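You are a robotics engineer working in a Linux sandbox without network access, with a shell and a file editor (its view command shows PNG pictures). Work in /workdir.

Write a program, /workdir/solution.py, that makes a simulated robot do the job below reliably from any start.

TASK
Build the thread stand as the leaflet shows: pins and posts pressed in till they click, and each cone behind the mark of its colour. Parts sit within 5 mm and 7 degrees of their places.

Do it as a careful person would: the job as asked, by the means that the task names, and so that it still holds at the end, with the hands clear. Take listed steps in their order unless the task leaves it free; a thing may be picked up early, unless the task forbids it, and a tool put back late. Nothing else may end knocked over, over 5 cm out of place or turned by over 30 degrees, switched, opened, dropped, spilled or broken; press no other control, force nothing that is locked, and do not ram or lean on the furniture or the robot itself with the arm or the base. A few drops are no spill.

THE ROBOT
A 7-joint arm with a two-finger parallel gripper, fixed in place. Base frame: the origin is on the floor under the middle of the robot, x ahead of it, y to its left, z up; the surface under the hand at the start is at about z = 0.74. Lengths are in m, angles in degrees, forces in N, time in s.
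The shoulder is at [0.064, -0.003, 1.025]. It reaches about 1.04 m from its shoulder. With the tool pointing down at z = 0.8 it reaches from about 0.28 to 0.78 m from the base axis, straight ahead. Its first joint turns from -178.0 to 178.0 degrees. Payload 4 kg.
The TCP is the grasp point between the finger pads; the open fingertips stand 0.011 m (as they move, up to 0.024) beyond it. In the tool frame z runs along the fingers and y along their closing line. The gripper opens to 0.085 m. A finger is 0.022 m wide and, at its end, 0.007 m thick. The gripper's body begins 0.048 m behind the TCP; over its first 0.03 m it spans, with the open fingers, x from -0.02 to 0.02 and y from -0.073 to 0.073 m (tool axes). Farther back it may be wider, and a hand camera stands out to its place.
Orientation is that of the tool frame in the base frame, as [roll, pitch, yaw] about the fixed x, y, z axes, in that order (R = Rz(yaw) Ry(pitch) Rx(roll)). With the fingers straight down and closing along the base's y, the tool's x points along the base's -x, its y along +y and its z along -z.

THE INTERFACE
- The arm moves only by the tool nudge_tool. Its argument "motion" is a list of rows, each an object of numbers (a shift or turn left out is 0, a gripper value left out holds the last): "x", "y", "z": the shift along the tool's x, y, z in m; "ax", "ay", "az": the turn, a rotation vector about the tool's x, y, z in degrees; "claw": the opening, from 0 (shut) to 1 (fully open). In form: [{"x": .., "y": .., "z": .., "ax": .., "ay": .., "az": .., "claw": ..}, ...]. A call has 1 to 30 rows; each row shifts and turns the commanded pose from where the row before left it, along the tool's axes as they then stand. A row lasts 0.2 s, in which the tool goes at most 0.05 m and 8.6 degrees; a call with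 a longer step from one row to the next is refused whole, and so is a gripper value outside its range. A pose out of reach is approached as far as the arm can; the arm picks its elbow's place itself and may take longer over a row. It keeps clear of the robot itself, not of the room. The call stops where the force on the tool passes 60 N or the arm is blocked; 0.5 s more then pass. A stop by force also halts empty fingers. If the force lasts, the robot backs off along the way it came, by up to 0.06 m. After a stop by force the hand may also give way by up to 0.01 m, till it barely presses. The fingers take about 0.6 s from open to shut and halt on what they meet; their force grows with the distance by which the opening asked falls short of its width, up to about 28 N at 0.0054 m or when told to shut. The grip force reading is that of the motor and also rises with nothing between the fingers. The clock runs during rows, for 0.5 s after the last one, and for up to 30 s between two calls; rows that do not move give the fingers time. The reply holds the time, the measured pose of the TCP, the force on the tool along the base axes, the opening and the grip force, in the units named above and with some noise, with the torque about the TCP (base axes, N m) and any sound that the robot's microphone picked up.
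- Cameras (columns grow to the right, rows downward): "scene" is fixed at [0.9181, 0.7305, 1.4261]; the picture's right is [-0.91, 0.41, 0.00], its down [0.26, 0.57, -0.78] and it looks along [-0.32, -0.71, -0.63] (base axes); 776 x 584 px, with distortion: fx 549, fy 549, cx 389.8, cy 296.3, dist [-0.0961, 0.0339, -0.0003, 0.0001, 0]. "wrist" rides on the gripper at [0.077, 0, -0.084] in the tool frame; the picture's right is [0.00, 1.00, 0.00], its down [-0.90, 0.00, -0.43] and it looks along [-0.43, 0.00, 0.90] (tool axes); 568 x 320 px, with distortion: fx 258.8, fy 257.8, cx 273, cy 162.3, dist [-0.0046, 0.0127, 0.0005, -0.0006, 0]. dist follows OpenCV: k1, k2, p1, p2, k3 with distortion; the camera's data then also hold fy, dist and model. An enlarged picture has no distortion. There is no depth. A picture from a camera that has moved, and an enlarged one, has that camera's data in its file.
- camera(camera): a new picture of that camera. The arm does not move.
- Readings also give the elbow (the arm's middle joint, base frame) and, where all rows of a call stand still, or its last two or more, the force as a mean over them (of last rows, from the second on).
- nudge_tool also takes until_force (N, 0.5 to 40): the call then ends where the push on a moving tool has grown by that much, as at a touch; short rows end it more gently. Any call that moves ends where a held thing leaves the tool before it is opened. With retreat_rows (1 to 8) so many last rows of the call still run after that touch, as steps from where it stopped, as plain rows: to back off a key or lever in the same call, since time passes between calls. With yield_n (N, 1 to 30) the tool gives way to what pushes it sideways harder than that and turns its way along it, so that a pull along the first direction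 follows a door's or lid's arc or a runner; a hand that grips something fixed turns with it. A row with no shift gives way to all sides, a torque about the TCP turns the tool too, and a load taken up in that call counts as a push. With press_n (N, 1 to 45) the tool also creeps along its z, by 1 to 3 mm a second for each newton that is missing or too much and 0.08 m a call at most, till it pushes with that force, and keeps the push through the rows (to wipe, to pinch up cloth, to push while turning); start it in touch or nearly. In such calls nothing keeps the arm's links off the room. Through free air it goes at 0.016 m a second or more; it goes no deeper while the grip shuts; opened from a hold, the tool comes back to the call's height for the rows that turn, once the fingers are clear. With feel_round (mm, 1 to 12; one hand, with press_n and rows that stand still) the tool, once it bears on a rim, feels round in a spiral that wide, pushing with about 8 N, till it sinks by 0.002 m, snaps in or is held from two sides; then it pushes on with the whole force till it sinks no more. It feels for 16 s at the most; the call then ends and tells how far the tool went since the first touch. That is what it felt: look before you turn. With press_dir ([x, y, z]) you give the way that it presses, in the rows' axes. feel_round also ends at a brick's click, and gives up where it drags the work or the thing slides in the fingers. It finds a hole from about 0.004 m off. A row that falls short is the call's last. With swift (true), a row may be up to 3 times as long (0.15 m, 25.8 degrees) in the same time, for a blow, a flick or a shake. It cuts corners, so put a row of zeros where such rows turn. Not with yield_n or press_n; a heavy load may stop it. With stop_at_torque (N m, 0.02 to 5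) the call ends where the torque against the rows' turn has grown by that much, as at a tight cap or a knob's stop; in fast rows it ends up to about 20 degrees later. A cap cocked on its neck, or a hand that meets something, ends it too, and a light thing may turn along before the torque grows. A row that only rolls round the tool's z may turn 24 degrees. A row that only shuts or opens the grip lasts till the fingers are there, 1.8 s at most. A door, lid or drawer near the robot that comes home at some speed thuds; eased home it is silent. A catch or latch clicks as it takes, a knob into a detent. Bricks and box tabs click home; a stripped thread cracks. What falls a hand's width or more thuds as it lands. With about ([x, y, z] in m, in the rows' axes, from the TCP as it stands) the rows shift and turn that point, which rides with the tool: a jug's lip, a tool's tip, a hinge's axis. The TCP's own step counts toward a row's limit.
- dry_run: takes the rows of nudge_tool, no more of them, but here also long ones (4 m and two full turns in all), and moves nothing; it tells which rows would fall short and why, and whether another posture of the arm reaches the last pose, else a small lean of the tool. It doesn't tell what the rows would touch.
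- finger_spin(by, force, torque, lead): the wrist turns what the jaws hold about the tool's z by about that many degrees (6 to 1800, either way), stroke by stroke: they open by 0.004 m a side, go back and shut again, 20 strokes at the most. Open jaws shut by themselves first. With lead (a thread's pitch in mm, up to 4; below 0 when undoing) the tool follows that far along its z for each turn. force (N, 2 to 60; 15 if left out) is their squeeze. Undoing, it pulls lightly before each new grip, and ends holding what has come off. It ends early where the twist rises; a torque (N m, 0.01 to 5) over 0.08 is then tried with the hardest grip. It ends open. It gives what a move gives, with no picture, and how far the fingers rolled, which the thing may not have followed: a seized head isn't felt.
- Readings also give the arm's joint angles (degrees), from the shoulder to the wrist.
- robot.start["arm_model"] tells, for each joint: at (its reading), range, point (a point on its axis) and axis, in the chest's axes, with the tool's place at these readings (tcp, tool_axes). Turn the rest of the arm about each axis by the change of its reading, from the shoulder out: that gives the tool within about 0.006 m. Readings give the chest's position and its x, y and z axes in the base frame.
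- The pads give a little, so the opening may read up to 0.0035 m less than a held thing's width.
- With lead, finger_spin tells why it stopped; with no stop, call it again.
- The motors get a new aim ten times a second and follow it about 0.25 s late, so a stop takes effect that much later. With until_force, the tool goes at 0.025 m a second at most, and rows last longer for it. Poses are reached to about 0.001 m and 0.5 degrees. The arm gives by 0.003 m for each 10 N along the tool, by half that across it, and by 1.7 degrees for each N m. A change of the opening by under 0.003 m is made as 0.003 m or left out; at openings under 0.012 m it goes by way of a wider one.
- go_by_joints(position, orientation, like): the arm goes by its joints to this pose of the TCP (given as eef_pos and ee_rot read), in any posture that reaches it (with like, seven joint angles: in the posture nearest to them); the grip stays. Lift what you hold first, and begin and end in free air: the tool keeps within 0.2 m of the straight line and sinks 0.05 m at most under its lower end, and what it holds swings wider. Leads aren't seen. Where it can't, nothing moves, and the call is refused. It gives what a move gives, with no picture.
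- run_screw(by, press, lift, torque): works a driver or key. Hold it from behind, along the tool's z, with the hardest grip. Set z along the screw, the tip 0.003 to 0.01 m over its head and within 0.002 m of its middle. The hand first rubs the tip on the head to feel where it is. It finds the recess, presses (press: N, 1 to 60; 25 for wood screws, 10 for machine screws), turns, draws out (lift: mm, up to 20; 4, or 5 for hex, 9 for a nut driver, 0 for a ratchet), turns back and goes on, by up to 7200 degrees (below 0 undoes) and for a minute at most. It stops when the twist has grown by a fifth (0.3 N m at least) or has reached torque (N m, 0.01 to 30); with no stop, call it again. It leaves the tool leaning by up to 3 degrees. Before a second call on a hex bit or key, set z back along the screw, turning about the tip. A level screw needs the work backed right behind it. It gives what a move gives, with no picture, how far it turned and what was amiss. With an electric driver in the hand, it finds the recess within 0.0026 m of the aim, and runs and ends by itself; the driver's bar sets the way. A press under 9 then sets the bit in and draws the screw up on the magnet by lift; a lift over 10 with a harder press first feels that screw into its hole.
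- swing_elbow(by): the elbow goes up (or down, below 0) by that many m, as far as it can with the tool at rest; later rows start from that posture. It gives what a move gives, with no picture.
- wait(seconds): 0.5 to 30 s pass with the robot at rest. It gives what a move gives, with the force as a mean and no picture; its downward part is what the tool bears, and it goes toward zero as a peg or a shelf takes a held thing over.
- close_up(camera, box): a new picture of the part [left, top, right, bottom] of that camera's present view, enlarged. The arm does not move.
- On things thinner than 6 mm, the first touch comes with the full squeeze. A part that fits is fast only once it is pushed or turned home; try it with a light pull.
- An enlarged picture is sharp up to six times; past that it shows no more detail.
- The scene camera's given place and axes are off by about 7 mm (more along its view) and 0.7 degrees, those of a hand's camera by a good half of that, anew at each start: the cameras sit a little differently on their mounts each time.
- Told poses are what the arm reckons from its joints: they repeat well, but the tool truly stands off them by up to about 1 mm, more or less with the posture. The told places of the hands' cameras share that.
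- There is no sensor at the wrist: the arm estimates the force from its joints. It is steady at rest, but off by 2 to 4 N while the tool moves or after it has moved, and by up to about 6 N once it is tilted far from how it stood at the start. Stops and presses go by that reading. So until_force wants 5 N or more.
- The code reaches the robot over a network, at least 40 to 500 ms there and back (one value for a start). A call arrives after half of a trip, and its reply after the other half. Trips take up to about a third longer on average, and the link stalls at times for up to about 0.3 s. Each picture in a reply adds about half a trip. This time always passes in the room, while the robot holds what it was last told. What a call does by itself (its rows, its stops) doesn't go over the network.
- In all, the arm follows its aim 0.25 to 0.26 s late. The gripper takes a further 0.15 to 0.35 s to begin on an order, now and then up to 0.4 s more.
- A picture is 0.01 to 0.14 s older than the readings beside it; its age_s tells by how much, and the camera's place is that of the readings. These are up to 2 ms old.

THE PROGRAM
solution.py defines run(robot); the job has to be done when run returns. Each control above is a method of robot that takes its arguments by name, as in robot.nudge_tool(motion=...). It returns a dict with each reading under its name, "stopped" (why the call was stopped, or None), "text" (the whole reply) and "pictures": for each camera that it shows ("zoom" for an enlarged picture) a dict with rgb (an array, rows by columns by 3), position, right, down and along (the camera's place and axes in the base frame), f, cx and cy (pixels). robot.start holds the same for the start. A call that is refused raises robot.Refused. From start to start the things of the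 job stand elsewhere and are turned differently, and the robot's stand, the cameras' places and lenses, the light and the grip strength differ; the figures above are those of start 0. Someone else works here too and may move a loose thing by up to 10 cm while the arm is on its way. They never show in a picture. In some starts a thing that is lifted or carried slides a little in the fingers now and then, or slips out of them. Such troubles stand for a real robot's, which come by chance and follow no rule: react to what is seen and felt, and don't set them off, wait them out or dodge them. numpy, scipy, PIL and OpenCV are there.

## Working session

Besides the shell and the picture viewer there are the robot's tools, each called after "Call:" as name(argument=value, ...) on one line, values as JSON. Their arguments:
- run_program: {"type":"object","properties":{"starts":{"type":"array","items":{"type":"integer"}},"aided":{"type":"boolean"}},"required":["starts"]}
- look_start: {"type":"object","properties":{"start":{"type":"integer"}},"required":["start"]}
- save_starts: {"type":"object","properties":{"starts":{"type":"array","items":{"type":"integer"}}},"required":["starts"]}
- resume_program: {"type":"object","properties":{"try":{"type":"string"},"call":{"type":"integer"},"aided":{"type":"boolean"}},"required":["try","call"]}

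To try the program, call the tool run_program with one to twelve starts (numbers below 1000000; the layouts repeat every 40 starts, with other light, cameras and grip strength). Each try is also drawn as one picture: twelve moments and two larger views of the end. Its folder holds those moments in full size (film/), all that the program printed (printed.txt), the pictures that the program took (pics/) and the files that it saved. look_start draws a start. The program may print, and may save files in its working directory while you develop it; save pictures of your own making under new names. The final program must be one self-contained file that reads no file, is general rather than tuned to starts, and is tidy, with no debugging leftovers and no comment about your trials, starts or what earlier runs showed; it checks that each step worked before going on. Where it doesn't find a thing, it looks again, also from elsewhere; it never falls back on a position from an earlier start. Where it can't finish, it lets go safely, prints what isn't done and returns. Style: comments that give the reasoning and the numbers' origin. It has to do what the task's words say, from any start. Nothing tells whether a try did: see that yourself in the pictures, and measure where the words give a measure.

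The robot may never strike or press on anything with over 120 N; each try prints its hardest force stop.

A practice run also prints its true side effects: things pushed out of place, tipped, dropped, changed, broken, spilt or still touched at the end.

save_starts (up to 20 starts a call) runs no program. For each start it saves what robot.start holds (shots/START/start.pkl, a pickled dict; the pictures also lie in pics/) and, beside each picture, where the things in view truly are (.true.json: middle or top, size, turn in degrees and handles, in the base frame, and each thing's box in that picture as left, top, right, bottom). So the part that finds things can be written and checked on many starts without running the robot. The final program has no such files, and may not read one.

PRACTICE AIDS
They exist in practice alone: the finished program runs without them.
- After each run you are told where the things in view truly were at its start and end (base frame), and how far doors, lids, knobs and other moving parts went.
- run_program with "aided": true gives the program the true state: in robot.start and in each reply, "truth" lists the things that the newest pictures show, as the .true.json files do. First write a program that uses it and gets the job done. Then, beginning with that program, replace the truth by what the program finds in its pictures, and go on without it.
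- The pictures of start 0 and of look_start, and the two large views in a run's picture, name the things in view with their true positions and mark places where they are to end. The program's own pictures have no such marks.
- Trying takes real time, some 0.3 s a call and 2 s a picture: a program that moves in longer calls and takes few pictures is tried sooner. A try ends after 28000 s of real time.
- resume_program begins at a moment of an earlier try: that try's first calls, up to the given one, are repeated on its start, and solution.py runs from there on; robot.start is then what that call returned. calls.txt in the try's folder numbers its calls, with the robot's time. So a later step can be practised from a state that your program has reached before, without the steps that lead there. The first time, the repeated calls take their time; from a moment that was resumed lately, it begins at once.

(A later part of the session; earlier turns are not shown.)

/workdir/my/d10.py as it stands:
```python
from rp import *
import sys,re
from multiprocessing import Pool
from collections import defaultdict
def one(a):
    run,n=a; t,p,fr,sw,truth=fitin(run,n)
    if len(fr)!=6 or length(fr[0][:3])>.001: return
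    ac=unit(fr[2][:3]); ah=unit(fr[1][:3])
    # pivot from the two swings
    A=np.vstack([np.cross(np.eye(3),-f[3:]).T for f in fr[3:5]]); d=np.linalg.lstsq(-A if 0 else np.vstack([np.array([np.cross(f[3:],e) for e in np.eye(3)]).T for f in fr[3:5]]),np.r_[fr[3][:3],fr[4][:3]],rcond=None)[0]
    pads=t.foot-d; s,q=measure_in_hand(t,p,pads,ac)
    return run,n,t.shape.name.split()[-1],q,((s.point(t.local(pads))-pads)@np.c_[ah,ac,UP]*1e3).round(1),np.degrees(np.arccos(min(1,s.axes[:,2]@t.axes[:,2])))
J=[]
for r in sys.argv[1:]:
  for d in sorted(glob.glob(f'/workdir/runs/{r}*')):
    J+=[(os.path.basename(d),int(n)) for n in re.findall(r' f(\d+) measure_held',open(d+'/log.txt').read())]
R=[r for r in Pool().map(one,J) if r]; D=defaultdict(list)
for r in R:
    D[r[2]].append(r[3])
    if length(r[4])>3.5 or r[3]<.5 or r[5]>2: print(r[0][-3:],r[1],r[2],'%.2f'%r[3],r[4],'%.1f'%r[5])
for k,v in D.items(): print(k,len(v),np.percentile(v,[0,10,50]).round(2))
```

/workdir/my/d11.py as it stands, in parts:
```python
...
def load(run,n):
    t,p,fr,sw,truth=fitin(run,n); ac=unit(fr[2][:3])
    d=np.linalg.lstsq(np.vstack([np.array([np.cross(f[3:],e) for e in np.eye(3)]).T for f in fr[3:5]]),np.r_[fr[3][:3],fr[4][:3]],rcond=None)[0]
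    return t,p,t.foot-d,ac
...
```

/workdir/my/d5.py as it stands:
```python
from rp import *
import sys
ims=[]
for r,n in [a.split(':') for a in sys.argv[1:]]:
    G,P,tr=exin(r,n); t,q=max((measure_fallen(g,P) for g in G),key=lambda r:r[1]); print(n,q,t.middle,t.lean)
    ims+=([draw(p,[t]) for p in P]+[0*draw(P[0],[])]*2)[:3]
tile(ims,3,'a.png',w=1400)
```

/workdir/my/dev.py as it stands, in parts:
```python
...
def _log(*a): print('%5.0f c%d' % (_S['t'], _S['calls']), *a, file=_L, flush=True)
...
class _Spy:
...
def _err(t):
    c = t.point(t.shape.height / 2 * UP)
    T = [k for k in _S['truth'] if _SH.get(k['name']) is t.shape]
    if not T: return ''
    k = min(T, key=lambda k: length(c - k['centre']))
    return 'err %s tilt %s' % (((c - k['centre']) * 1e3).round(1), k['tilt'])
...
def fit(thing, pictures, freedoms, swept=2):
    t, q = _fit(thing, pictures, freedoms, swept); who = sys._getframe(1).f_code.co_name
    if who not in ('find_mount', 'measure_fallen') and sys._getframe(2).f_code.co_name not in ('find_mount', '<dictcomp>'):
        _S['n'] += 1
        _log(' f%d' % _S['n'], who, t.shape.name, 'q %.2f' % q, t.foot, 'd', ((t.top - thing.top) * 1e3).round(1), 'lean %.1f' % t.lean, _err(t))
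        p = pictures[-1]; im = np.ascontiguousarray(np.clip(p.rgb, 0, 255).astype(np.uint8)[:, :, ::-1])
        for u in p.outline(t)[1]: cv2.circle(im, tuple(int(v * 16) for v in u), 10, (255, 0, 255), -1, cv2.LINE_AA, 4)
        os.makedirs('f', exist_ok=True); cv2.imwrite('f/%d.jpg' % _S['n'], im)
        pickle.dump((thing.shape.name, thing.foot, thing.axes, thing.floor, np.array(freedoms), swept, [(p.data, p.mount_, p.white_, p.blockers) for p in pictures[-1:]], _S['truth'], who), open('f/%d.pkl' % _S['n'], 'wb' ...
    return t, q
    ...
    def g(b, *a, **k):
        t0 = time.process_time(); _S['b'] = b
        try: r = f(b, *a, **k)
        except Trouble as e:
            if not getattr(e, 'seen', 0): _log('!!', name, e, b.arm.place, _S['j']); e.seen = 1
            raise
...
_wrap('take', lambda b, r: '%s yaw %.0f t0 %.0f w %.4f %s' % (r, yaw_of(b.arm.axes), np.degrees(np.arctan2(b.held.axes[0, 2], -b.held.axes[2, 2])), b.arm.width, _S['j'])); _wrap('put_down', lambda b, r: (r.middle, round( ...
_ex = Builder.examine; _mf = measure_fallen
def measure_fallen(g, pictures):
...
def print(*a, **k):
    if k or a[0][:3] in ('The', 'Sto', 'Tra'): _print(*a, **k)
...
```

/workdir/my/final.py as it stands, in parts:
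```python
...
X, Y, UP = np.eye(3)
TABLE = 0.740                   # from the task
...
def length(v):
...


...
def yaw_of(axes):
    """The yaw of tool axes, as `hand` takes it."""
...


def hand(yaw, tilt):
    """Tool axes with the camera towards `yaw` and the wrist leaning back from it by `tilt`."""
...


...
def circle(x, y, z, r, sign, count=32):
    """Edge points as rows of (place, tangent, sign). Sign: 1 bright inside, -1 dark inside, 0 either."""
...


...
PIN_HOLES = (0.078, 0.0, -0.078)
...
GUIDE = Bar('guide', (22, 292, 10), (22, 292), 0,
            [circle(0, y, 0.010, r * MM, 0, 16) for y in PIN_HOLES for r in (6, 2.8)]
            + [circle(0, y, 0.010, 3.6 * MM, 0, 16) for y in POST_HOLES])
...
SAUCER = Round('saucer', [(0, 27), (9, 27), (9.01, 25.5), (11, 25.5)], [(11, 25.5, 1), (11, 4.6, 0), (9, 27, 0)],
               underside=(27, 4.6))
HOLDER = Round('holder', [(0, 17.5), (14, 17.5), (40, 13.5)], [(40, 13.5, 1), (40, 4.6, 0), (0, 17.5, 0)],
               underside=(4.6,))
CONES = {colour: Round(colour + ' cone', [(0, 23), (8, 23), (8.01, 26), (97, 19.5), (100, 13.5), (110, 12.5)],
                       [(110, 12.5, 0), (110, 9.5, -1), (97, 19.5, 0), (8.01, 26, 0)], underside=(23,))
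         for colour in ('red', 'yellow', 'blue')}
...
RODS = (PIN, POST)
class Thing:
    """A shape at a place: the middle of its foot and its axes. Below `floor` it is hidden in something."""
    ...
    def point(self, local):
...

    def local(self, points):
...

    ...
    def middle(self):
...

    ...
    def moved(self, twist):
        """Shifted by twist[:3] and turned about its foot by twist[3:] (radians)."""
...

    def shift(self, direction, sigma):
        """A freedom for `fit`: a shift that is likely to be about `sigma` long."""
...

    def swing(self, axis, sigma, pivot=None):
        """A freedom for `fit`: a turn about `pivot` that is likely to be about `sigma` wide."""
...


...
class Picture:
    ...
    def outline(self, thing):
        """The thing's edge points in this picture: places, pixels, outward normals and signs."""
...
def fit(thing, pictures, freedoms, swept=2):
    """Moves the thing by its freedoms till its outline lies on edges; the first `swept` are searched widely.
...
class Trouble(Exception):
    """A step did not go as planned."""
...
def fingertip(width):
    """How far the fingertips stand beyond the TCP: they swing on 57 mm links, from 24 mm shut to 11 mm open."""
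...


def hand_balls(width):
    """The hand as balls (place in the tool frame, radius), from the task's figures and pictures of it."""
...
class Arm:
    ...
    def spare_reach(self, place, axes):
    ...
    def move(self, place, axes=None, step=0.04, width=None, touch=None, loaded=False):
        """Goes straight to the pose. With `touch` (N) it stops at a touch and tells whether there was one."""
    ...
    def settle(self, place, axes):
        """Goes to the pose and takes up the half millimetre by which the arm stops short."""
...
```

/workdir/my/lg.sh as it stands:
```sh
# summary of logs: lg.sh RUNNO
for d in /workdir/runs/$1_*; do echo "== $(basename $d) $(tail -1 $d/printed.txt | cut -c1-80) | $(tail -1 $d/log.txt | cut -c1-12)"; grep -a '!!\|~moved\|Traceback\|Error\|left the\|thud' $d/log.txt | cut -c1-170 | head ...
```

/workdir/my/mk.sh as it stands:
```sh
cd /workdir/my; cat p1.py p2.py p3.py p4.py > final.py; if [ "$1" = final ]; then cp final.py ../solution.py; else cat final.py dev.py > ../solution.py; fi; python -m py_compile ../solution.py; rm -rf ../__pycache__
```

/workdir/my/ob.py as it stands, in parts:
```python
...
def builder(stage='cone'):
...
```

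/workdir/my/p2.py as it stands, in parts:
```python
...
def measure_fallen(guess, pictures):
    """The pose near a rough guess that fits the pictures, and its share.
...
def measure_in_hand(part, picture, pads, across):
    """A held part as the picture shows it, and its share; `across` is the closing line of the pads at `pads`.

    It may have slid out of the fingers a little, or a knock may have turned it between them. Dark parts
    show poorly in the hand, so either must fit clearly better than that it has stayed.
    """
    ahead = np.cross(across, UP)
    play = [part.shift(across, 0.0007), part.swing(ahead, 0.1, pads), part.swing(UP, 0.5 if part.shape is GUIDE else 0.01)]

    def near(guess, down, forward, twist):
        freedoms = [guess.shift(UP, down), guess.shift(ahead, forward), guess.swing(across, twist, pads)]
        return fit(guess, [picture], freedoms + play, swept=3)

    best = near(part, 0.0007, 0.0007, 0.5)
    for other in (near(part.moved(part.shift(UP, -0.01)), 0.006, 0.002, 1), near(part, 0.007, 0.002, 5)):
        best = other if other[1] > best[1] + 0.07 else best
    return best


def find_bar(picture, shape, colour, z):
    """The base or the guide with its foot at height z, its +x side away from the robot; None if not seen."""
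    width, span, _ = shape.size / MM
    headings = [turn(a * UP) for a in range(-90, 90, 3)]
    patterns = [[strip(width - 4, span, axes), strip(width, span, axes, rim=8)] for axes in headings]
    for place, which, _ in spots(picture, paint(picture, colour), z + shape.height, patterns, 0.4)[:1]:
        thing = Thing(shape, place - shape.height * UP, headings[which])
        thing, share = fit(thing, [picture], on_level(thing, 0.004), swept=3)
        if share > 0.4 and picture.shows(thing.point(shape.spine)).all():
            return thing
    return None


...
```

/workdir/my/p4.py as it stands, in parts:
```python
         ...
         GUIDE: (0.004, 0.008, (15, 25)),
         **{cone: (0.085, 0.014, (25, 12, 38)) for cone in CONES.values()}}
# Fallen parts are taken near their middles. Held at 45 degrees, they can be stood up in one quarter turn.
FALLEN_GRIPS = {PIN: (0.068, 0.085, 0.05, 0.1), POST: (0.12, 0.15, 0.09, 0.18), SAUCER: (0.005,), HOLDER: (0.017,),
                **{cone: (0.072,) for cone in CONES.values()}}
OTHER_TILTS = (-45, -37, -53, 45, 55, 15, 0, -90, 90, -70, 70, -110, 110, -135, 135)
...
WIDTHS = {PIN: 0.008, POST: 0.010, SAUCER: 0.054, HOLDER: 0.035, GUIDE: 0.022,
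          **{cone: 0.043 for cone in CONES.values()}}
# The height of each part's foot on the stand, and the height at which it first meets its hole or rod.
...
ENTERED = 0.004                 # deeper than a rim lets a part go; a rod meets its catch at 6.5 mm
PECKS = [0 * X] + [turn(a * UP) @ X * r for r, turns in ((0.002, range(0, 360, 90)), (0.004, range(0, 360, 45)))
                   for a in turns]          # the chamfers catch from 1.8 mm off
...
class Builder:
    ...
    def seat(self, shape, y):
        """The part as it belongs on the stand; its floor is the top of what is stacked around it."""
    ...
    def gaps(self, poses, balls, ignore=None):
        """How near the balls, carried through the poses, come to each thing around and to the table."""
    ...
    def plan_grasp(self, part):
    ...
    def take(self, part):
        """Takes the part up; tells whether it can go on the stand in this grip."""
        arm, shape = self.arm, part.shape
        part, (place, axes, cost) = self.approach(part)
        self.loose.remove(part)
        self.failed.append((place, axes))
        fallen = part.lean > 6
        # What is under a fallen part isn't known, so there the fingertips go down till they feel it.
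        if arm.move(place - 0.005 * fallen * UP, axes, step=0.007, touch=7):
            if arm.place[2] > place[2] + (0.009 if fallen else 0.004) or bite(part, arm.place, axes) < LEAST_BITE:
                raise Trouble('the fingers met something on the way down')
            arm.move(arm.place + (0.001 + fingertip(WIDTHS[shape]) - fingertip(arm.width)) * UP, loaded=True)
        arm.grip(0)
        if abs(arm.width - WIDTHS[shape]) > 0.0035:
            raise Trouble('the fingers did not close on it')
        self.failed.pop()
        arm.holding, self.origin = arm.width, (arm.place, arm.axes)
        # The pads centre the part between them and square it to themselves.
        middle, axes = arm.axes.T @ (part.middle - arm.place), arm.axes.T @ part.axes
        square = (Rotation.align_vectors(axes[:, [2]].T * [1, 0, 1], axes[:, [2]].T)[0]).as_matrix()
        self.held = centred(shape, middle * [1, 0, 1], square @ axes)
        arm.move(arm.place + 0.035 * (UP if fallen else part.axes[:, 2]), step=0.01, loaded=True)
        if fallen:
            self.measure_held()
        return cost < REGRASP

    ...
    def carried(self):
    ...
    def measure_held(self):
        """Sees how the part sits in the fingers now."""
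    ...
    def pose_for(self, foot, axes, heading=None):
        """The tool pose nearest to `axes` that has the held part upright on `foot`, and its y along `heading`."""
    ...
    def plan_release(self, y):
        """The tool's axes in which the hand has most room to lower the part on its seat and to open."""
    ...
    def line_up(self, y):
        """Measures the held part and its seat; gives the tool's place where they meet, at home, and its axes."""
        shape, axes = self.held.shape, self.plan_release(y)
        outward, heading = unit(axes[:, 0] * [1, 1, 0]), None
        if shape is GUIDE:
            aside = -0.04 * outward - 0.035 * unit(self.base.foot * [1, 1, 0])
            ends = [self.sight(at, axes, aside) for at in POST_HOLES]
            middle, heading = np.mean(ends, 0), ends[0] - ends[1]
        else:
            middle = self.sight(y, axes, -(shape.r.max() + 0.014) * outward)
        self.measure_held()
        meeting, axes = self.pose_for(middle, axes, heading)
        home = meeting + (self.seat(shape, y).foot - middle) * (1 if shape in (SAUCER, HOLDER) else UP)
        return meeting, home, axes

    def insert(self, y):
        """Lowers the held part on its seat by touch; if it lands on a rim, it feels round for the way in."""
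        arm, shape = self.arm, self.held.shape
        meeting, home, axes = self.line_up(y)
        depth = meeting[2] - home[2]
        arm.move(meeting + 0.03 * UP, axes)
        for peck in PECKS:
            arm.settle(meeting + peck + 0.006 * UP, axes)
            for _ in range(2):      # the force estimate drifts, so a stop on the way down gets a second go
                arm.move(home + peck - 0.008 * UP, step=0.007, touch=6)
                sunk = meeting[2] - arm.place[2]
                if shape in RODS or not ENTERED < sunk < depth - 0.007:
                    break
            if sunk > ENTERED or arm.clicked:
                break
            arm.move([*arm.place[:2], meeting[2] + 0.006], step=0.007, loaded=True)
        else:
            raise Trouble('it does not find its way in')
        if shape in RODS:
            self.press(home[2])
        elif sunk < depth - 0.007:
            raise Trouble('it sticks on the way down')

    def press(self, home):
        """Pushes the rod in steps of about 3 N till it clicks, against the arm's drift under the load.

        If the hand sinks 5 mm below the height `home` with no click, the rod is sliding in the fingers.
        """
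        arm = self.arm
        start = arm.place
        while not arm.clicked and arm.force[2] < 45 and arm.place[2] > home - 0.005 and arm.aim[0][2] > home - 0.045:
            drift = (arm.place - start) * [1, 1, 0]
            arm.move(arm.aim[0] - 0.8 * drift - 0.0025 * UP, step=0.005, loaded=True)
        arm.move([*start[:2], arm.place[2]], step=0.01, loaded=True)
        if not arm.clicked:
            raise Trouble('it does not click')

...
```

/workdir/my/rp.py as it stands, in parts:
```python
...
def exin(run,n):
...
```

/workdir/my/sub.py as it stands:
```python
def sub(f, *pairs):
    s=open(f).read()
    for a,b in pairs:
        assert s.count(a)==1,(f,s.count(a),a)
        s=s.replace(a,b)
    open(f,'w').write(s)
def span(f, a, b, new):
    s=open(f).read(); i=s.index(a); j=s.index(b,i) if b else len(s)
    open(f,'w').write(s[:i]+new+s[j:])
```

View /workdir/my/a.png

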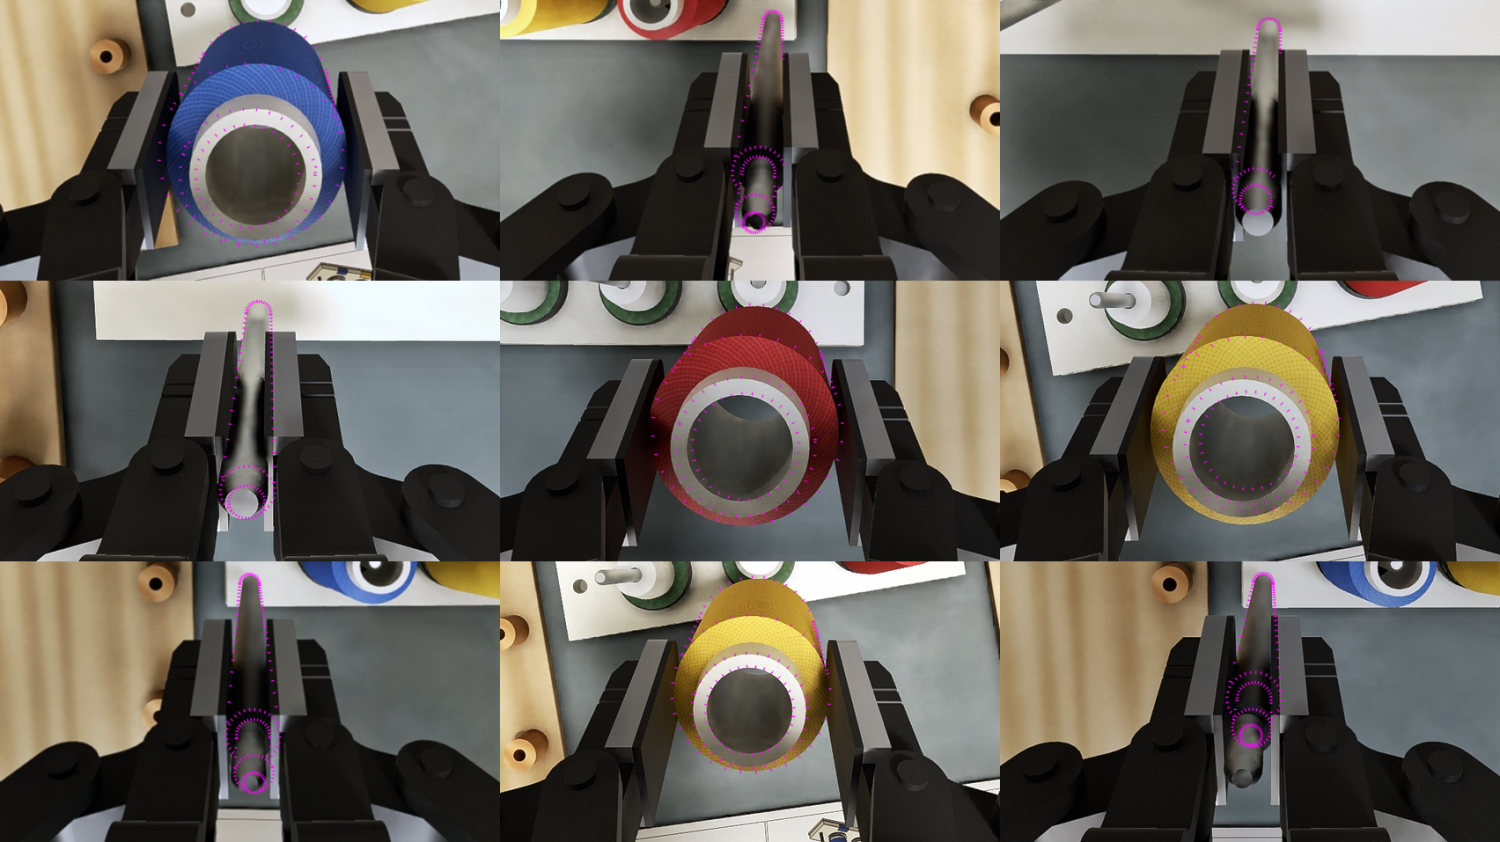

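```bash
cd /workdir/my; cat > ed3.py <<'EOF'
from sub import *
span('p2.py',"    ahead = np.cross(across, UP)\n","def find_bar(",'''    ahead = np.cross(across, UP)

    def near(guess):
        return fit(guess, [picture], [guess.shift(way, 0.0007) for way in (UP, ahead, across)] + [
            guess.swing(across, 0.5, pads), guess.swing(ahead, 0.1, pads),
            guess.swing(UP, 0.5 if part.shape is GUIDE else 0.01)], swept=3)

    best, low = near(part), part.moved(part.shift(UP, -0.01))
    for guess, wide in ((low, [low.shift(UP, 0.006), low.shift(ahead, 0.002), low.shift(across, 0.0006)]),
                        (part, [part.shift(UP, 0.007), part.swing(across, 5, pads), part.shift(across, 0.0006)])):
        other = near(fit(guess, [picture], wide + [guess.shift(ahead, 0.001), guess.swing(across, 1, pads)], swept=3)[0])
        best = other if other[1] > best[1] + 0.07 else best
    return best


''')
EOF
python ed3.py; sh mk.sh; time python d10.py 022 019
```

```text
200 63 saucer 0.95 [ 0.5 -0.7 -4.3] 0.8
201 105 cone 0.77 [ -0.6  -0.5 -18.2] 0.0
201 112 cone 0.98 [-2.2  0.4 -3.8] 1.3
204 62 saucer 0.99 [-1.  -1.  -0.8] 3.6
204 97 cone 0.98 [  1.6  -0.8 -22.8] 0.2
204 104 cone 0.89 [-4.8 -1.1 -7.9] 2.7
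204 109 cone 0.79 [-5.  -0.5 -7.6] 2.8
204 114 cone 0.77 [-6.6 -0.9  1.8] 0.3
206 56 saucer 0.97 [0.3 0.  0.4] 3.6
208 38 pin 0.78 [ -0.8  -0.3 -14.1] 0.4
208 118 cone 0.98 [-2.3 -0.4 -4.1] 1.2
103 69 pin 0.76 [-0.8  0.4 -4.9] 0.9
110 44 pin 0.75 [-1.2 -0.4 -2.8] 5.4
110 48 pin 0.54 [ 1.7 -0.4  3.9] 11.7
110 52 pin 0.43 [ 0.6  0.9 18.8] 5.2
110 56 pin 0.28 [ 0.   0.6 -0.1] 10.3
110 60 pin 0.49 [ -0.5   0.5 -14.2] 11.1
110 64 pin 0.45 [ -2.7   0.  -13.1] 0.5
110 68 pin 0.57 [-0.1  0.  -8.7] 14.5
112 33 pin 0.80 [ -0.4  -0.1 -14.8] 0.6
114 46 saucer 0.95 [ 0.   0.6 -6.1] 3.5
115 111 post 0.75 [  0.5   0.5 -14.3] 1.4
121 101 post 0.49 [ 0.7 -0.8  0.3] 0.3
pin 82 [0.28 0.61 0.77]
saucer 66 [0.85 0.89 0.93]
holder 66 [0.88 0.93 0.96]
cone 67 [0.73 0.84 0.97]
post 42 [0.49 0.6  0.65]
guide 20 [0.78 0.83 0.91]
real	2m0.675s
user	3m47.759s
sys	0m10.577s
```

```bash
cd /workdir/my; cat > ed4.py <<'EOF'
from sub import *
sub('p4.py',
("**{cone: (0.085, 0.014, (25, 12, 38)) for cone in CONES.values()}}","**{cone: (0.068, 0.014, (25, 12, 38)) for cone in CONES.values()}}"),
("**{cone: (0.072,) for cone in CONES.values()}}","**{cone: (0.068, 0.055, 0.08, 0.044, 0.034) for cone in CONES.values()}}"),
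("**{cone: 0.043 for","**{cone: 0.045 for"),
("        if abs(arm.width - WIDTHS[shape]) > 0.0035:\n","        if abs(arm.width - WIDTHS[shape]) > (0.006 if shape in CONES.values() else 0.0035):     # cones taper\n"))
EOF
python ed4.py; sh mk.sh; cat > t3.py <<'EOF'
from ob import *
import itertools
b=builder()
for t in b.loose:
    if 'cone' in t.shape.name:
        pl,ax,c=b.plan_grasp(t); print(t.shape.name,round(yaw_of(ax)),round(c,4),end='; ')
print()
for n in range(3):
  for have in itertools.combinations(PIN_HOLES,n):
    for y in set(PIN_HOLES)-set(have):
        b=builder(); b.built+=[(CONES['red'],h) for h in have]; ax=hand(30,25); b.arm.axes=ax; s=CONES['blue']
        b.held=Thing(s,(fingertip(.045)-.014)*UP-.068*ax.T@UP,ax.T)
        a=b.plan_release(y); pl,_=b.pose_for(b.seat(s,y).foot,a); balls=np.vstack([hand_balls(w) for w in (.059,.045)])
        print(have,y,'yaw %.0f gap %.1f spare %.3f'%(yaw_of(a),b.gaps([(pl,a)],balls).min()*1e3,b.arm.spare_reach(pl+.13*UP,a)))
G,P,tr=exin('022_start200',104); t,q=max((measure_fallen(g,P) for g in G),key=lambda r:r[1])
b=builder(); b.loose=[x for x in b.loose if x.shape not in CONES.values()]+[t]; g=b.plan_grasp(t); print(g and (g[0],yaw_of(g[1]),g[2],t.local(g[0])))
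EOF
python t3.py
```

```text
red cone 30 0.0001; yellow cone 30 0.0; blue cone 30 0.0002; 
() 0.078 yaw 0 gap 16.5 spare 0.188
() 0.0 yaw 0 gap 16.5 spare 0.192
() -0.078 yaw 0 gap 16.5 spare 0.185
(0.078,) 0.0 yaw 10 gap 11.5 spare 0.190
(0.078,) -0.078 yaw 0 gap 16.5 spare 0.185
(0.0,) 0.078 yaw -10 gap 11.5 spare 0.183
(0.0,) -0.078 yaw 10 gap 11.5 spare 0.179
(-0.078,) 0.078 yaw 0 gap 16.5 spare 0.188
(-0.078,) 0.0 yaw -10 gap 11.5 spare 0.190
(0.078, 0.0) -0.078 yaw 10 gap 11.5 spare 0.179
(0.078, -0.078) 0.0 yaw -60 gap 14.4 spare 0.122
(0.0, -0.078) 0.078 yaw -10 gap 11.5 spare 0.183
(array([0.6081, 0.2179, 0.781 ]), np.float64(113.89289213552001), np.float64(0.12627922652333465), array([0.0001, 0.0062, 0.0387]))
```

Call:
run_program(starts=[200,208,210,204])

```text
start 200: the program ran to its end; ended at 761 s after 414 calls; force stops 0; side effects: none; picture: runs/023_start200/film.png
truly, at the start (base frame, m): thread stand base middle [0.75, -0.01, 0.751], turned 90.0 degrees; felted saucer middle [0.75, -0.225, 0.753], turned 90.0 degrees; cone holder middle [0.75, 0.247, 0.768], turned 90.0 degrees; red overlocker cone middle [0.66, 0.327, 0.803], turned 90.0 degrees; felted saucer middle [0.66, -0.225, 0.753], turned 90.0 degrees; cone holder middle [0.66, 0.247, 0.768], turned 90.0 degrees; yellow overlocker cone middle [0.57, 0.327, 0.803], turned 90.0 degrees; felted saucer middle [0.57, -0.225, 0.753], turned 90.0 degrees; cone holder middle [0.57, 0.247, 0.768], turned 90.0 degrees; blue overlocker cone middle [0.75, 0.327, 0.803], turned 90.0 degrees; thread guide middle [0.66, -0.365, 0.761], turned 180.0 degrees; spool pin middle [0.75, 0.187, 0.81], turned 90.0 degrees; spool pin middle [0.66, 0.187, 0.81], turned 90.0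 degrees; spool pin middle [0.57, 0.187, 0.81], turned 90.0 degrees; tall post middle [0.69, -0.305, 0.864], turned 90.0 degrees; tall post middle [0.59, -0.305, 0.864], turned 90.0 degrees
truly, at the end (base frame, m): thread stand base middle [0.689, -0.01, 0.751], turned 90.0 degrees; felted saucer middle [0.685, 0.069, 0.767], turned 105.0 degrees; red overlocker cone middle [0.685, -0.088, 0.828], turned 60.0 degrees; felted saucer middle [0.686, -0.01, 0.767], turned 105.0 degrees; cone holder middle [0.685, -0.011, 0.793], turned 61.0 degrees; yellow overlocker cone middle [0.685, -0.011, 0.828], turned 50.0 degrees; felted saucer middle [0.684, -0.088, 0.767], turned 136.0 degrees; blue overlocker cone middle [0.685, 0.068, 0.828], turned 40.0 degrees; thread guide middle [0.685, -0.011, 0.968], turned 90.0 degrees; spool pin middle [0.685, -0.011, 0.811], turned 75.0 degrees; spool pin middle [0.685, 0.068, 0.811], turned 75.0 degrees; spool pin middle [0.685, -0.089, 0.811], turned 75.0 degrees; tall post middle [0.685, -0.145, 0.865], turned 120.0 degrees; tall post middle [0.685, 0.125, 0.865], turned 120.0 degrees; thread stand leaflet middle [0.389, 0.02, 0.873], turned 90.0 degrees
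The thread stand is built.

start 208: the program ran to its end; ended at 763 s after 445 calls; force stops 0; side effects: none; picture: runs/023_start208/film.png
truly, at the start (base frame, m): thread stand base middle [0.772, -0.009, 0.751], turned 88.0 degrees; felted saucer middle [0.75, -0.225, 0.753], turned 90.0 degrees; cone holder middle [0.75, 0.247, 0.768], turned 90.0 degrees; red overlocker cone middle [0.66, 0.327, 0.803], turned 90.0 degrees; felted saucer middle [0.66, -0.225, 0.753], turned 90.0 degrees; cone holder middle [0.66, 0.247, 0.768], turned 90.0 degrees; yellow overlocker cone middle [0.57, 0.327, 0.803], turned 90.0 degrees; felted saucer middle [0.57, -0.225, 0.753], turned 90.0 degrees; cone holder middle [0.57, 0.247, 0.768], turned 90.0 degrees; blue overlocker cone middle [0.75, 0.327, 0.803], turned 90.0 degrees; thread guide middle [0.66, -0.365, 0.761], turned 180.0 degrees; spool pin middle [0.75, 0.187, 0.81], turned 90.0 degrees; spool pin middle [0.66, 0.187, 0.81], turned 90.0 degrees; spool pin middle [0.57, 0.187, 0.81], turned 90.0 degrees; tall post middle [0.69, -0.305, 0.864], turned 90.0 degrees; tall post middle [0.59, -0.305, 0.864], turned 90.0 degrees
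truly, at the end (base frame, m): thread stand base middle [0.69, -0.009, 0.751], turned 90.0 degrees; felted saucer middle [0.687, 0.069, 0.767], turned 105.0 degrees; red overlocker cone middle [0.685, -0.087, 0.828], turned 60.0 degrees; felted saucer middle [0.687, -0.008, 0.767], turned 105.0 degrees; cone holder middle [0.686, -0.01, 0.793], turned 60.0 degrees; yellow overlocker cone middle [0.686, -0.01, 0.828], turned 50.0 degrees; felted saucer middle [0.686, -0.087, 0.767], turned 140.0 degrees; blue overlocker cone middle [0.685, 0.069, 0.828], turned 50.0 degrees; thread guide middle [0.687, -0.01, 0.968], turned 90.0 degrees; spool pin middle [0.686, -0.009, 0.811], turned 75.0 degrees; spool pin middle [0.686, 0.069, 0.811], turned 75.0 degrees; spool pin middle [0.686, -0.087, 0.811], turned 75.0 degrees; tall post middle [0.686, -0.144, 0.865], turned 120.0 degrees; tall post middle [0.686, 0.126, 0.865], turned 120.0 degrees; thread stand leaflet middle [0.387, -0.004, 0.873], turned 90.0 degrees
The thread stand is built.

start 210: the program ran to its end; ended at 723 s after 410 calls; force stops 0; side effects: none; picture: runs/023_start210/film.png
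truly, at the start (base frame, m): thread stand base middle [0.75, -0.01, 0.751], turned 90.0 degrees; felted saucer middle [0.75, -0.225, 0.753], turned 90.0 degrees; cone holder middle [0.75, 0.247, 0.768], turned 90.0 degrees; red overlocker cone middle [0.66, 0.327, 0.803], turned 90.0 degrees; felted saucer middle [0.66, -0.225, 0.753], turned 90.0 degrees; cone holder middle [0.66, 0.247, 0.768], turned 90.0 degrees; yellow overlocker cone middle [0.57, 0.327, 0.803], turned 90.0 degrees; felted saucer middle [0.57, -0.225, 0.753], turned 90.0 degrees; cone holder middle [0.57, 0.247, 0.768], turned 90.0 degrees; blue overlocker cone middle [0.75, 0.327, 0.803], turned 90.0 degrees; thread guide middle [0.66, -0.365, 0.761], turned 180.0 degrees; spool pin middle [0.75, 0.187, 0.81], turned 90.0 degrees; spool pin middle [0.66, 0.187, 0.81], turned 90.0 degrees; spool pin middle [0.57, 0.187, 0.81], turned 90.0 degrees; tall post middle [0.69, -0.305, 0.864], turned 90.0 degrees; tall post middle [0.59, -0.305, 0.864], turned 90.0 degrees
truly, at the end (base frame, m): thread stand base middle [0.685, -0.011, 0.751], turned 90.0 degrees; felted saucer middle [0.681, 0.067, 0.767], turned 105.0 degrees; red overlocker cone middle [0.682, -0.09, 0.828], turned 60.0 degrees; felted saucer middle [0.682, -0.011, 0.767], turned 105.0 degrees; cone holder middle [0.682, -0.011, 0.793], turned 61.0 degrees; yellow overlocker cone middle [0.683, -0.012, 0.828], turned 49.0 degrees; felted saucer middle [0.682, -0.089, 0.767], turned 140.0 degrees; blue overlocker cone middle [0.68, 0.067, 0.828], turned 50.0 degrees; thread guide middle [0.681, -0.011, 0.968], turned 90.0 degrees; spool pin middle [0.682, -0.011, 0.811], turned 75.0 degrees; spool pin middle [0.681,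 0.068, 0.811], turned 75.0 degrees; spool pin middle [0.682, -0.089, 0.811], turned 75.0 degrees; tall post middle [0.681, -0.146, 0.865], turned 120.0 degrees; tall post middle [0.681, 0.124, 0.865], turned 120.0 degrees; thread stand leaflet middle [0.391, 0.007, 0.873], turned 89.0 degrees
The thread stand is built.

start 204: the program ran to its end; ended at 736 s after 528 calls; force stops 0; side effects: none; picture: runs/023_start204/film.png
truly, at the start (base frame, m): thread stand base middle [0.75, -0.01, 0.751], turned 90.0 degrees; felted saucer middle [0.75, -0.225, 0.753], turned 90.0 degrees; cone holder middle [0.75, 0.247, 0.768], turned 90.0 degrees; red overlocker cone middle [0.66, 0.327, 0.803], turned 90.0 degrees; felted saucer middle [0.66, -0.225, 0.753], turned 90.0 degrees; cone holder middle [0.66, 0.247, 0.768], turned 90.0 degrees; yellow overlocker cone middle [0.57, 0.327, 0.803], turned 90.0 degrees; felted saucer middle [0.57, -0.225, 0.753], turned 90.0 degrees; cone holder middle [0.57, 0.247, 0.768], turned 90.0 degrees; blue overlocker cone middle [0.75, 0.327, 0.803], turned 90.0 degrees; thread guide middle [0.66, -0.365, 0.761], turned 180.0 degrees; spool pin middle [0.75, 0.187, 0.81], turned 90.0 degrees; spool pin middle [0.66, 0.187, 0.81], turned 90.0 degrees; spool pin middle [0.57, 0.187, 0.81], turned 90.0 degrees; tall post middle [0.69, -0.305, 0.864], turned 90.0 degrees; tall post middle [0.59, -0.305, 0.864], turned 90.0 degrees
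truly, at the end (base frame, m): thread stand base middle [0.689, -0.01, 0.751], turned 90.0 degrees; felted saucer middle [0.686, 0.067, 0.767], turned 105.0 degrees; red overlocker cone middle [0.684, -0.089, 0.828], turned 60.0 degrees; felted saucer middle [0.686, -0.011, 0.767], turned 105.0 degrees; cone holder middle [0.686, -0.011, 0.793], turned 0.0 degrees; yellow overlocker cone middle [0.686, -0.011, 0.828], turned 50.0 degrees; felted saucer middle [0.685, -0.089, 0.767], turned 140.0 degrees; blue overlocker cone middle [0.686, 0.068, 0.828], turned 51.0 degrees; thread guide middle [0.684, -0.01, 0.968], turned 90.0 degrees; spool pin middle [0.685, -0.011, 0.811], turned 75.0 degrees; spool pin middle [0.686, 0.068, 0.811], turned 75.0 degrees; spool pin middle [0.685, -0.088, 0.811], turned 72.0 degrees; tall post middle [0.685, -0.145, 0.865], turned 120.0 degrees; tall post middle [0.685, 0.125, 0.865], turned 119.0 degrees; thread stand leaflet middle [0.385, -0.006, 0.873], turned 90.0 degrees
The thread stand is built.
```

```bash
cd /workdir/my; python - <<'EOF'
from sub import *
sub('dev.py',("if who not in ('find_mount', 'measure_fallen') and","if who not in ('find_mount', 'measure_fallen', 'near', 'measure_in_hand') and"),
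("_ex = Builder.examine;","""_mh = measure_in_hand
def measure_in_hand(t, p, pads, ac):
    s, q = _mh(t, p, pads, ac); _S['n'] += 1; d = (s.point(t.local(pads)) - pads) @ np.c_[np.cross(ac, UP), ac, UP] * 1e3; tw = np.degrees(np.arccos(min(1, s.axes[:, 2] @ t.axes[:, 2])))
    _log(' h%d' % _S['n'], 'held', t.shape.name, 'q %.2f' % q, d.round(1), 'twist %.1f' % tw, '~slid' if length(d) > 3.5 or q < .5 else '', _err(s))
    pickle.dump((t.shape.name, t.foot, t.axes, pads, ac, (p.data, p.mount_, p.white_, p.blockers), _S['truth']), open('f/h%d.pkl' % _S['n'], 'wb'))
    im = np.ascontiguousarray(np.clip(p.rgb, 0, 255).astype(np.uint8)[:, :, ::-1])
    for u in p.outline(s)[1]: cv2.circle(im, tuple(int(v * 16) for v in u), 10, (255, 0, 255), -1, cv2.LINE_AA, 4)
    cv2.imwrite('f/%d.jpg' % _S['n'], im)
    return s, q
_ex = Builder.examine;"""))
EOF
sed -i 's/~moved/~moved\\|~slid/' lg.sh; sh lg.sh 023 | cut -c1-140; grep -a ' near \(.*\)cone' ../runs/023_start2{00,08,10,04}/log.txt | awk '$8>0.6' | cut -c9-140 | awk 'NR%3==1' | head -14
```

```text
== 023_start200 The thread stand is built. |   758 c413 i
== 023_start204 The thread stand is built. |   734 c527 i
  236 c193 !! insert it does not find its way in [ 0.6902 -0.0903  0.8704] [-27.5, 48.1, -34.5, 77.3, 31.9, 48.1, -13.0]
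  395 c307 !! take it is no longer where it was [0.6538 0.2453 0.8383] [0.5, 46.4, -31.9, 95.7, 56.2, 19.7, -37.7]
== 023_start208 The thread stand is built. |   760 c444 i
  230 c141    . stopped in row 5: the held thing left the tool; the commanded pose is now the measured one  [0.7442, -0.2243, 0.9206] F [0.2
  230 c141 !! insert it slipped out of the fingers [ 0.7442 -0.2243  0.9206] [-36.2, 47.7, -34.2, 73.5, 39.2, 38.2, -22.7]
  370 c218 !! take it is no longer where it was [0.5662 0.2439 0.8372] [1.9, 39.6, -32.2, 112.0, 83.9, 16.3, -71.8]
== 023_start210 The thread stand is built. |   720 c409 i
023_start200/log.txt:  507 c281  f125 near red cone q 0.29 [ 0.6469 -0.0897  0.9077] d [ 0.8 -0.1 -0.5] lean 0.2 
023_start200/log.txt:  549 c303  f135 near yellow cone q 0.90 [ 0.6462 -0.0039  0.908 ] d [0.1 1.  0.1] lean 0.2 
023_start200/log.txt:  591 c325  f145 near blue cone q 0.92 [0.6477 0.0811 0.9081] d [0.8 1.1 0. ] lean 0.2 
023_start208/log.txt:  530 c310  f128 near red cone q 0.94 [ 0.6456 -0.0858  0.907 ] d [0.  1.2 0.2] lean 0.2 
023_start208/log.txt:  569 c332  f138 near yellow cone q 0.93 [ 0.6455 -0.0007  0.9083] d [ 0.1  1.1 -0. ] lean 0.1 
023_start208/log.txt:  607 c353  f148 near blue cone q 0.96 [0.6457 0.0765 0.9078] d [0.  0.6 0.1] lean 0.1 
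023_start210/log.txt:  490 c280  f124 near red cone q 0.96 [ 0.6411 -0.0881  0.9086] d [0.  0.  0.1] lean 0.1 
023_start210/log.txt:  527 c299  f134 near yellow cone q 0.95 [ 0.6414 -0.0036  0.9062] d [-0.   0.5  0.1] lean 0.5 
023_start210/log.txt:  563 c318  f144 near blue cone q 0.96 [0.6419 0.0753 0.9086] d [ 0.7  0.8 -0.3] lean 0.2 
023_start204/log.txt:  534 c394  f141 near red cone q 0.89 [ 0.6468 -0.0874  0.9071] d [0.8 0.7 0.1] lean 0.2 
023_start204/log.txt:  569 c416  f151 near yellow cone q 0.93 [ 0.6443 -0.0018  0.908 ] d [-0.1  1.   0. ] lean 0.2 
023_start204/log.txt:  602 c435  f161 near blue cone q 0.93 [0.644  0.0766 0.9083] d [ 0.1 -0.1 -0. ] lean 0.4 
```

```bash
cd /workdir/my; f=../runs/023_start204/log.txt; L=$(grep -a -n 'c193 !!' $f | cut -d: -f1); sed -n "$((L-23)),$((L+12))p" $f | cut -c1-125 | grep -av 'measure_in_hand'; grep -a 'cone q' ../runs/023_start200/log.txt | grep -a 'red' | grep -a 'near' | cut -c1-120
```

```text
  142 c107  f51 measure_loose socket q 0.74 [0.5693 0.1872 0.748 ] d [-0.1 -0.2  0. ] lean 0.0 
  142 c107  f52 measure_rod pin q 0.81 [0.5693 0.1872 0.748 ] d [-0.1 -0.1 -0. ] lean 0.1 
  148 c110 take True yaw 15 t0 15 w 0.0075 [-4.4, 38.3, -39.7, 97.0, 39.8, 42.7, -38.3] cpu 0.5
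  153 c114  f53 check_base base q 0.80 [ 0.6886 -0.0093  0.74  ] d [0.2 0.1 0. ] lean 0.0 
  153 c115  f54 find_hole hole q 0.97 [ 0.684  -0.0875  0.76  ] d [-0.6 -0.1 -2. ] lean 0.0 
  153 c116  f55 near pin q 0.79 [ 0.6668 -0.087   0.7964] d [ 0.   0.3 -0. ] lean 0.1 
  153 c116  f57 near pin q 0.79 [ 0.6667 -0.087   0.7959] d [ 0.  -0.   0.1] lean 0.0 
  153 c116  f59 near pin q 0.80 [ 0.6668 -0.087   0.7964] d [ 0. -0.  0.] lean 0.1 
  161 c122    . touch  [0.6857, -0.0874, 0.8628] F [0.1, 0.7, 1.9] w 0.0075
  170 c128    . touch  [0.6864, -0.0878, 0.862] F [0.1, 1.2, 1.7] w 0.0075
  176 c134    . touch  [0.6849, -0.0865, 0.8619] F [-0.5, -3.1, 0.2] w 0.0075
  182 c140    . touch  [0.6827, -0.0882, 0.8629] F [1.1, 1.7, 2.4] w 0.0075
  188 c146    . touch  [0.6861, -0.0896, 0.8629] F [0.4, 3.0, 2.7] w 0.0075
  194 c152    . touch  [0.6889, -0.0879, 0.862] F [-0.8, 0.3, 0.8] w 0.0075
  200 c158    . touch  [0.6878, -0.0862, 0.8621] F [0.3, -0.3, 1.4] w 0.0075
  206 c164    . touch  [0.6838, -0.0857, 0.8667] F [-0.3, -2.2, 1.3] w 0.0075
  212 c170    . touch  [0.6824, -0.086, 0.8647] F [-1.5, -1.4, -0.9] w 0.0075
  217 c174    . touch  [0.6816, -0.0878, 0.8625] F [0.4, 0.8, 2.1] w 0.0075
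  223 c180    . touch  [0.6836, -0.09, 0.8621] F [-0.1, 1.1, 0.8] w 0.0075
  229 c186    . touch  [0.6861, -0.0901, 0.8621] F [-0.4, 3.9, 2.5] w 0.0081
  235 c192    . touch  [0.6895, -0.09, 0.8642] F [0.7, 3.6, -1.8] w 0.0081
  236 c193 !! insert it does not find its way in [ 0.6902 -0.0903  0.8704] [-27.5, 48.1, -34.5, 77.3, 31.9, 48.1, -13.0]
  240 c197  f60 check_base base q 0.75 [ 0.6882 -0.0093  0.74  ] d [-0.4  0.   0. ] lean 0.0 
  240 c198  f61 find_hole hole q 1.00 [ 0.6838 -0.0876  0.7599] d [-0.5 -0.3 -2.1] lean 0.0 
  240 c199  f62 near pin q 0.50 [ 0.6642 -0.0881  0.7994] d [-0.7  0.5  0.2] lean 1.1 
  240 c199  f64 near pin q 0.54 [ 0.6667 -0.0883  0.7889] d [0. 0. 0.] lean 0.7 
  240 c199  f66 near pin q 0.77 [ 0.6615 -0.0881  0.7902] d [-0. -0. -0.] lean 3.3 
  248 c205    . touch  [0.684, -0.0881, 0.863] F [-0.6, 2.3, 2.4] w 0.0075
  253 c210    .  ['heard: snap'] [0.6845, -0.0883, 0.8573] F [-0.3, 0.6, 10.2] w 0.0075
  254 c211 insert -0.078 yaw -0  cpu 0.9
  258 c215  f67 is_seated pin q 0.77 [ 0.6842 -0.0874  0.7481] d [-0.7 -0.4  0.1] lean 0.4 
  258 c215 install pin -0.078 [-31.6, 38.2, -35.2, 89.3, 31.6, 36.2, -15.0] cpu 2.8
  507 c281  f125 near red cone q 0.29 [ 0.6469 -0.0897  0.9077] d [ 0.8 -0.1 -0.5] lean 0.2 
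  507 c281  f127 near red cone q 0.75 [ 0.6474 -0.0887  0.8821] d [-0.  0. -0.] lean 0.1 
  507 c281  f129 near red cone q 0.47 [ 0.6345 -0.0887  0.8861] d [-0.   0.1 -0.1] lean 7.8 
```

```bash
cd /workdir/my; cat > ed5.py <<'EOF'
from sub import *
sub('p4.py',
('''"""Measures the held part and its seat; gives the tool's place where they meet, at home, and its axes."""''',
 '''"""Measures the held part and its seat; gives the place where they will meet, the tool's axes and a heading."""'''),
("""        meeting, axes = self.pose_for(middle, axes, heading)
        home = meeting + (self.seat(shape, y).foot - middle) * (1 if shape in (SAUCER, HOLDER) else UP)
        return meeting, home, axes
""","""        return middle, axes, heading
"""))
span('p4.py',"        meeting, home, axes = self.line_up(y)","    def press(",'''        middle, axes, heading = self.line_up(y)
        way = (self.seat(shape, y).foot - middle) * (1 if shape in (SAUCER, HOLDER) else UP)      # along a leaning pin
        enough = ENTERED if shape in RODS else -way[2] - 0.007

        def sunk():
            return middle[2] - self.carried().foot[2]

        arm.move(*self.pose_for(middle + 0.03 * UP, axes, heading))
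        for peck in PECKS:
            meeting, axes = self.pose_for(middle + peck, axes, heading)
            arm.settle(meeting + 0.006 * UP, axes)
            for _ in range(2):      # the force estimate drifts, so a stop on the way down gets a second go
                arm.move(meeting + way - 0.008 * UP, step=0.007, touch=6)
                if sunk() < enough and not arm.clicked:
                    self.measure_held()         # it may have slid since the last look
                if not ENTERED < sunk() < enough:
                    break
            if sunk() > ENTERED or arm.clicked:
                break
            arm.move(arm.place + (max(sunk(), 0) + 0.006) * UP, step=0.007, loaded=True)
        else:
            raise Trouble('it does not find its way in')
        if shape in RODS:
            self.press(arm.place[2] + sunk() + way[2])
        elif sunk() < enough:
            raise Trouble('it sticks on the way down')

''')
EOF
python ed5.py; sh mk.sh; cat > d12.py <<'EOF'
from rp import *
from multiprocessing import Pool
import sys
L=pickle.load(open('exl.pkl','rb'))+[('022_start200',n,'yellow cone',True,([.615,.203,.771],94)) for n in (103,104,113)]
if sys.argv[1:]: L=[l for l in L if l[2].split()[-1] in sys.argv[1:]]
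def one(l):
    G,P,tr=exin(l[0],l[1]); R=sorted((measure_fallen(g,P) for g in G),key=lambda r:-r[1]); t,q=R[0]
    q2=next((r[1] for r in R if r[0].axes[:,2]@t.axes[:,2]<.9),0)
    return (l[2],l[3],'%s:%d %.2f'%(l[0][-3:],l[1],q)+('(%.2f) e%.0f,%.0f,%.0f l%.0f/%d'%(q2,*(t.middle-l[4][0])*1e3,t.lean,l[4][1]) if l[3] else ' z%.0f'%((t.lowest-TABLE)*1e3)))
R=sorted(Pool().map(one,L))
for k,g in itertools.groupby(R,lambda r:r[:2]): print(*k,'; '.join(r[2] for r in g))
EOF
time python d12.py
```

```text
guide True 136:725 0.84(0.00) e0,1,0 l2/0; 137:839 0.93(0.00) e0,-0,0 l2/180
holder False 137:102 0.23 z9; 137:106 0.28 z-16; 137:107 0.22 z5; 137:109 0.18 z36; 137:110 0.20 z-19; 137:128 0.31 z-4; 137:152 0.36 z-4; 137:176 0.39 z-15; 137:206 0.34 z-15; 137:236 0.47 z-13; 137:242 0.42 z-6
holder True 136:121 0.89(0.00) e-1,1,0 l0/0; 136:138 0.91(0.00) e-1,1,0 l0/0; 137:101 0.79(0.32) e-1,-1,0 l98/98; 137:198 0.61(0.35) e-1,-1,1 l98/98
pin False 138:51 0.46 z33
pin True 138:50 0.77(0.56) e0,-0,0 l90/90
post False 136:222 0.51 z27; 136:353 0.73 z4; 136:498 0.40 z-0; 136:701 0.44 z21; 137:291 0.50 z-4; 137:292 0.58 z4; 137:429 0.43 z22; 137:482 0.53 z-3; 137:560 0.43 z22; 137:575 0.22 z3; 137:621 0.44 z22; 137:705 0.42 z21; 137:776 0.44 z-8
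post True 136:211 0.69(0.56) e-1,1,-1 l87/87; 137:290 0.72(0.66) e-0,-1,-1 l86/93; 137:523 0.79(0.75) e-1,-1,-0 l87/93; 137:629 0.76(0.75) e-0,-1,-0 l93/93
red cone True 136:151 0.40(0.39) e-2,7,-13 l91/94; 136:162 0.81(0.32) e-1,1,-1 l94/94; 137:268 0.88(0.45) e-0,0,-1 l94/94
saucer True 136:72 0.81(0.00) e-0,2,1 l0/0; 136:88 0.86(0.00) e-0,1,1 l11/11; 136:97 0.74(0.00) e-1,1,1 l1/0; 137:68 0.90(0.00) e0,-1,0 l0/0; 137:80 0.88(0.00) e-0,-1,0 l0/0
yellow cone True 200:103 0.57(0.30) e0,-2,-2 l95/94; 200:104 0.80(0.42) e-1,0,2 l95/94; 200:113 0.71(0.34) e-0,0,2 l95/94
real	2m27.021s
user	4m41.219s
sys	0m5.536s
```

```bash
cd /workdir/my; python d5.py 021_start137:839 021_start136:725 021_start136:151 021_start136:353
```

```text
839 0.9311023622047244 [ 0.6603 -0.3333  0.7533] 2.434177534298365
725 0.8382066276803118 [ 0.6593 -0.3325  0.7531] 1.5429697297635458
151 0.3977272727272727 [0.6493 0.286  0.7577] 90.99314963501922
353 0.7285714285714285 [ 0.6941 -0.3581  0.7497] 89.27501889579477
```

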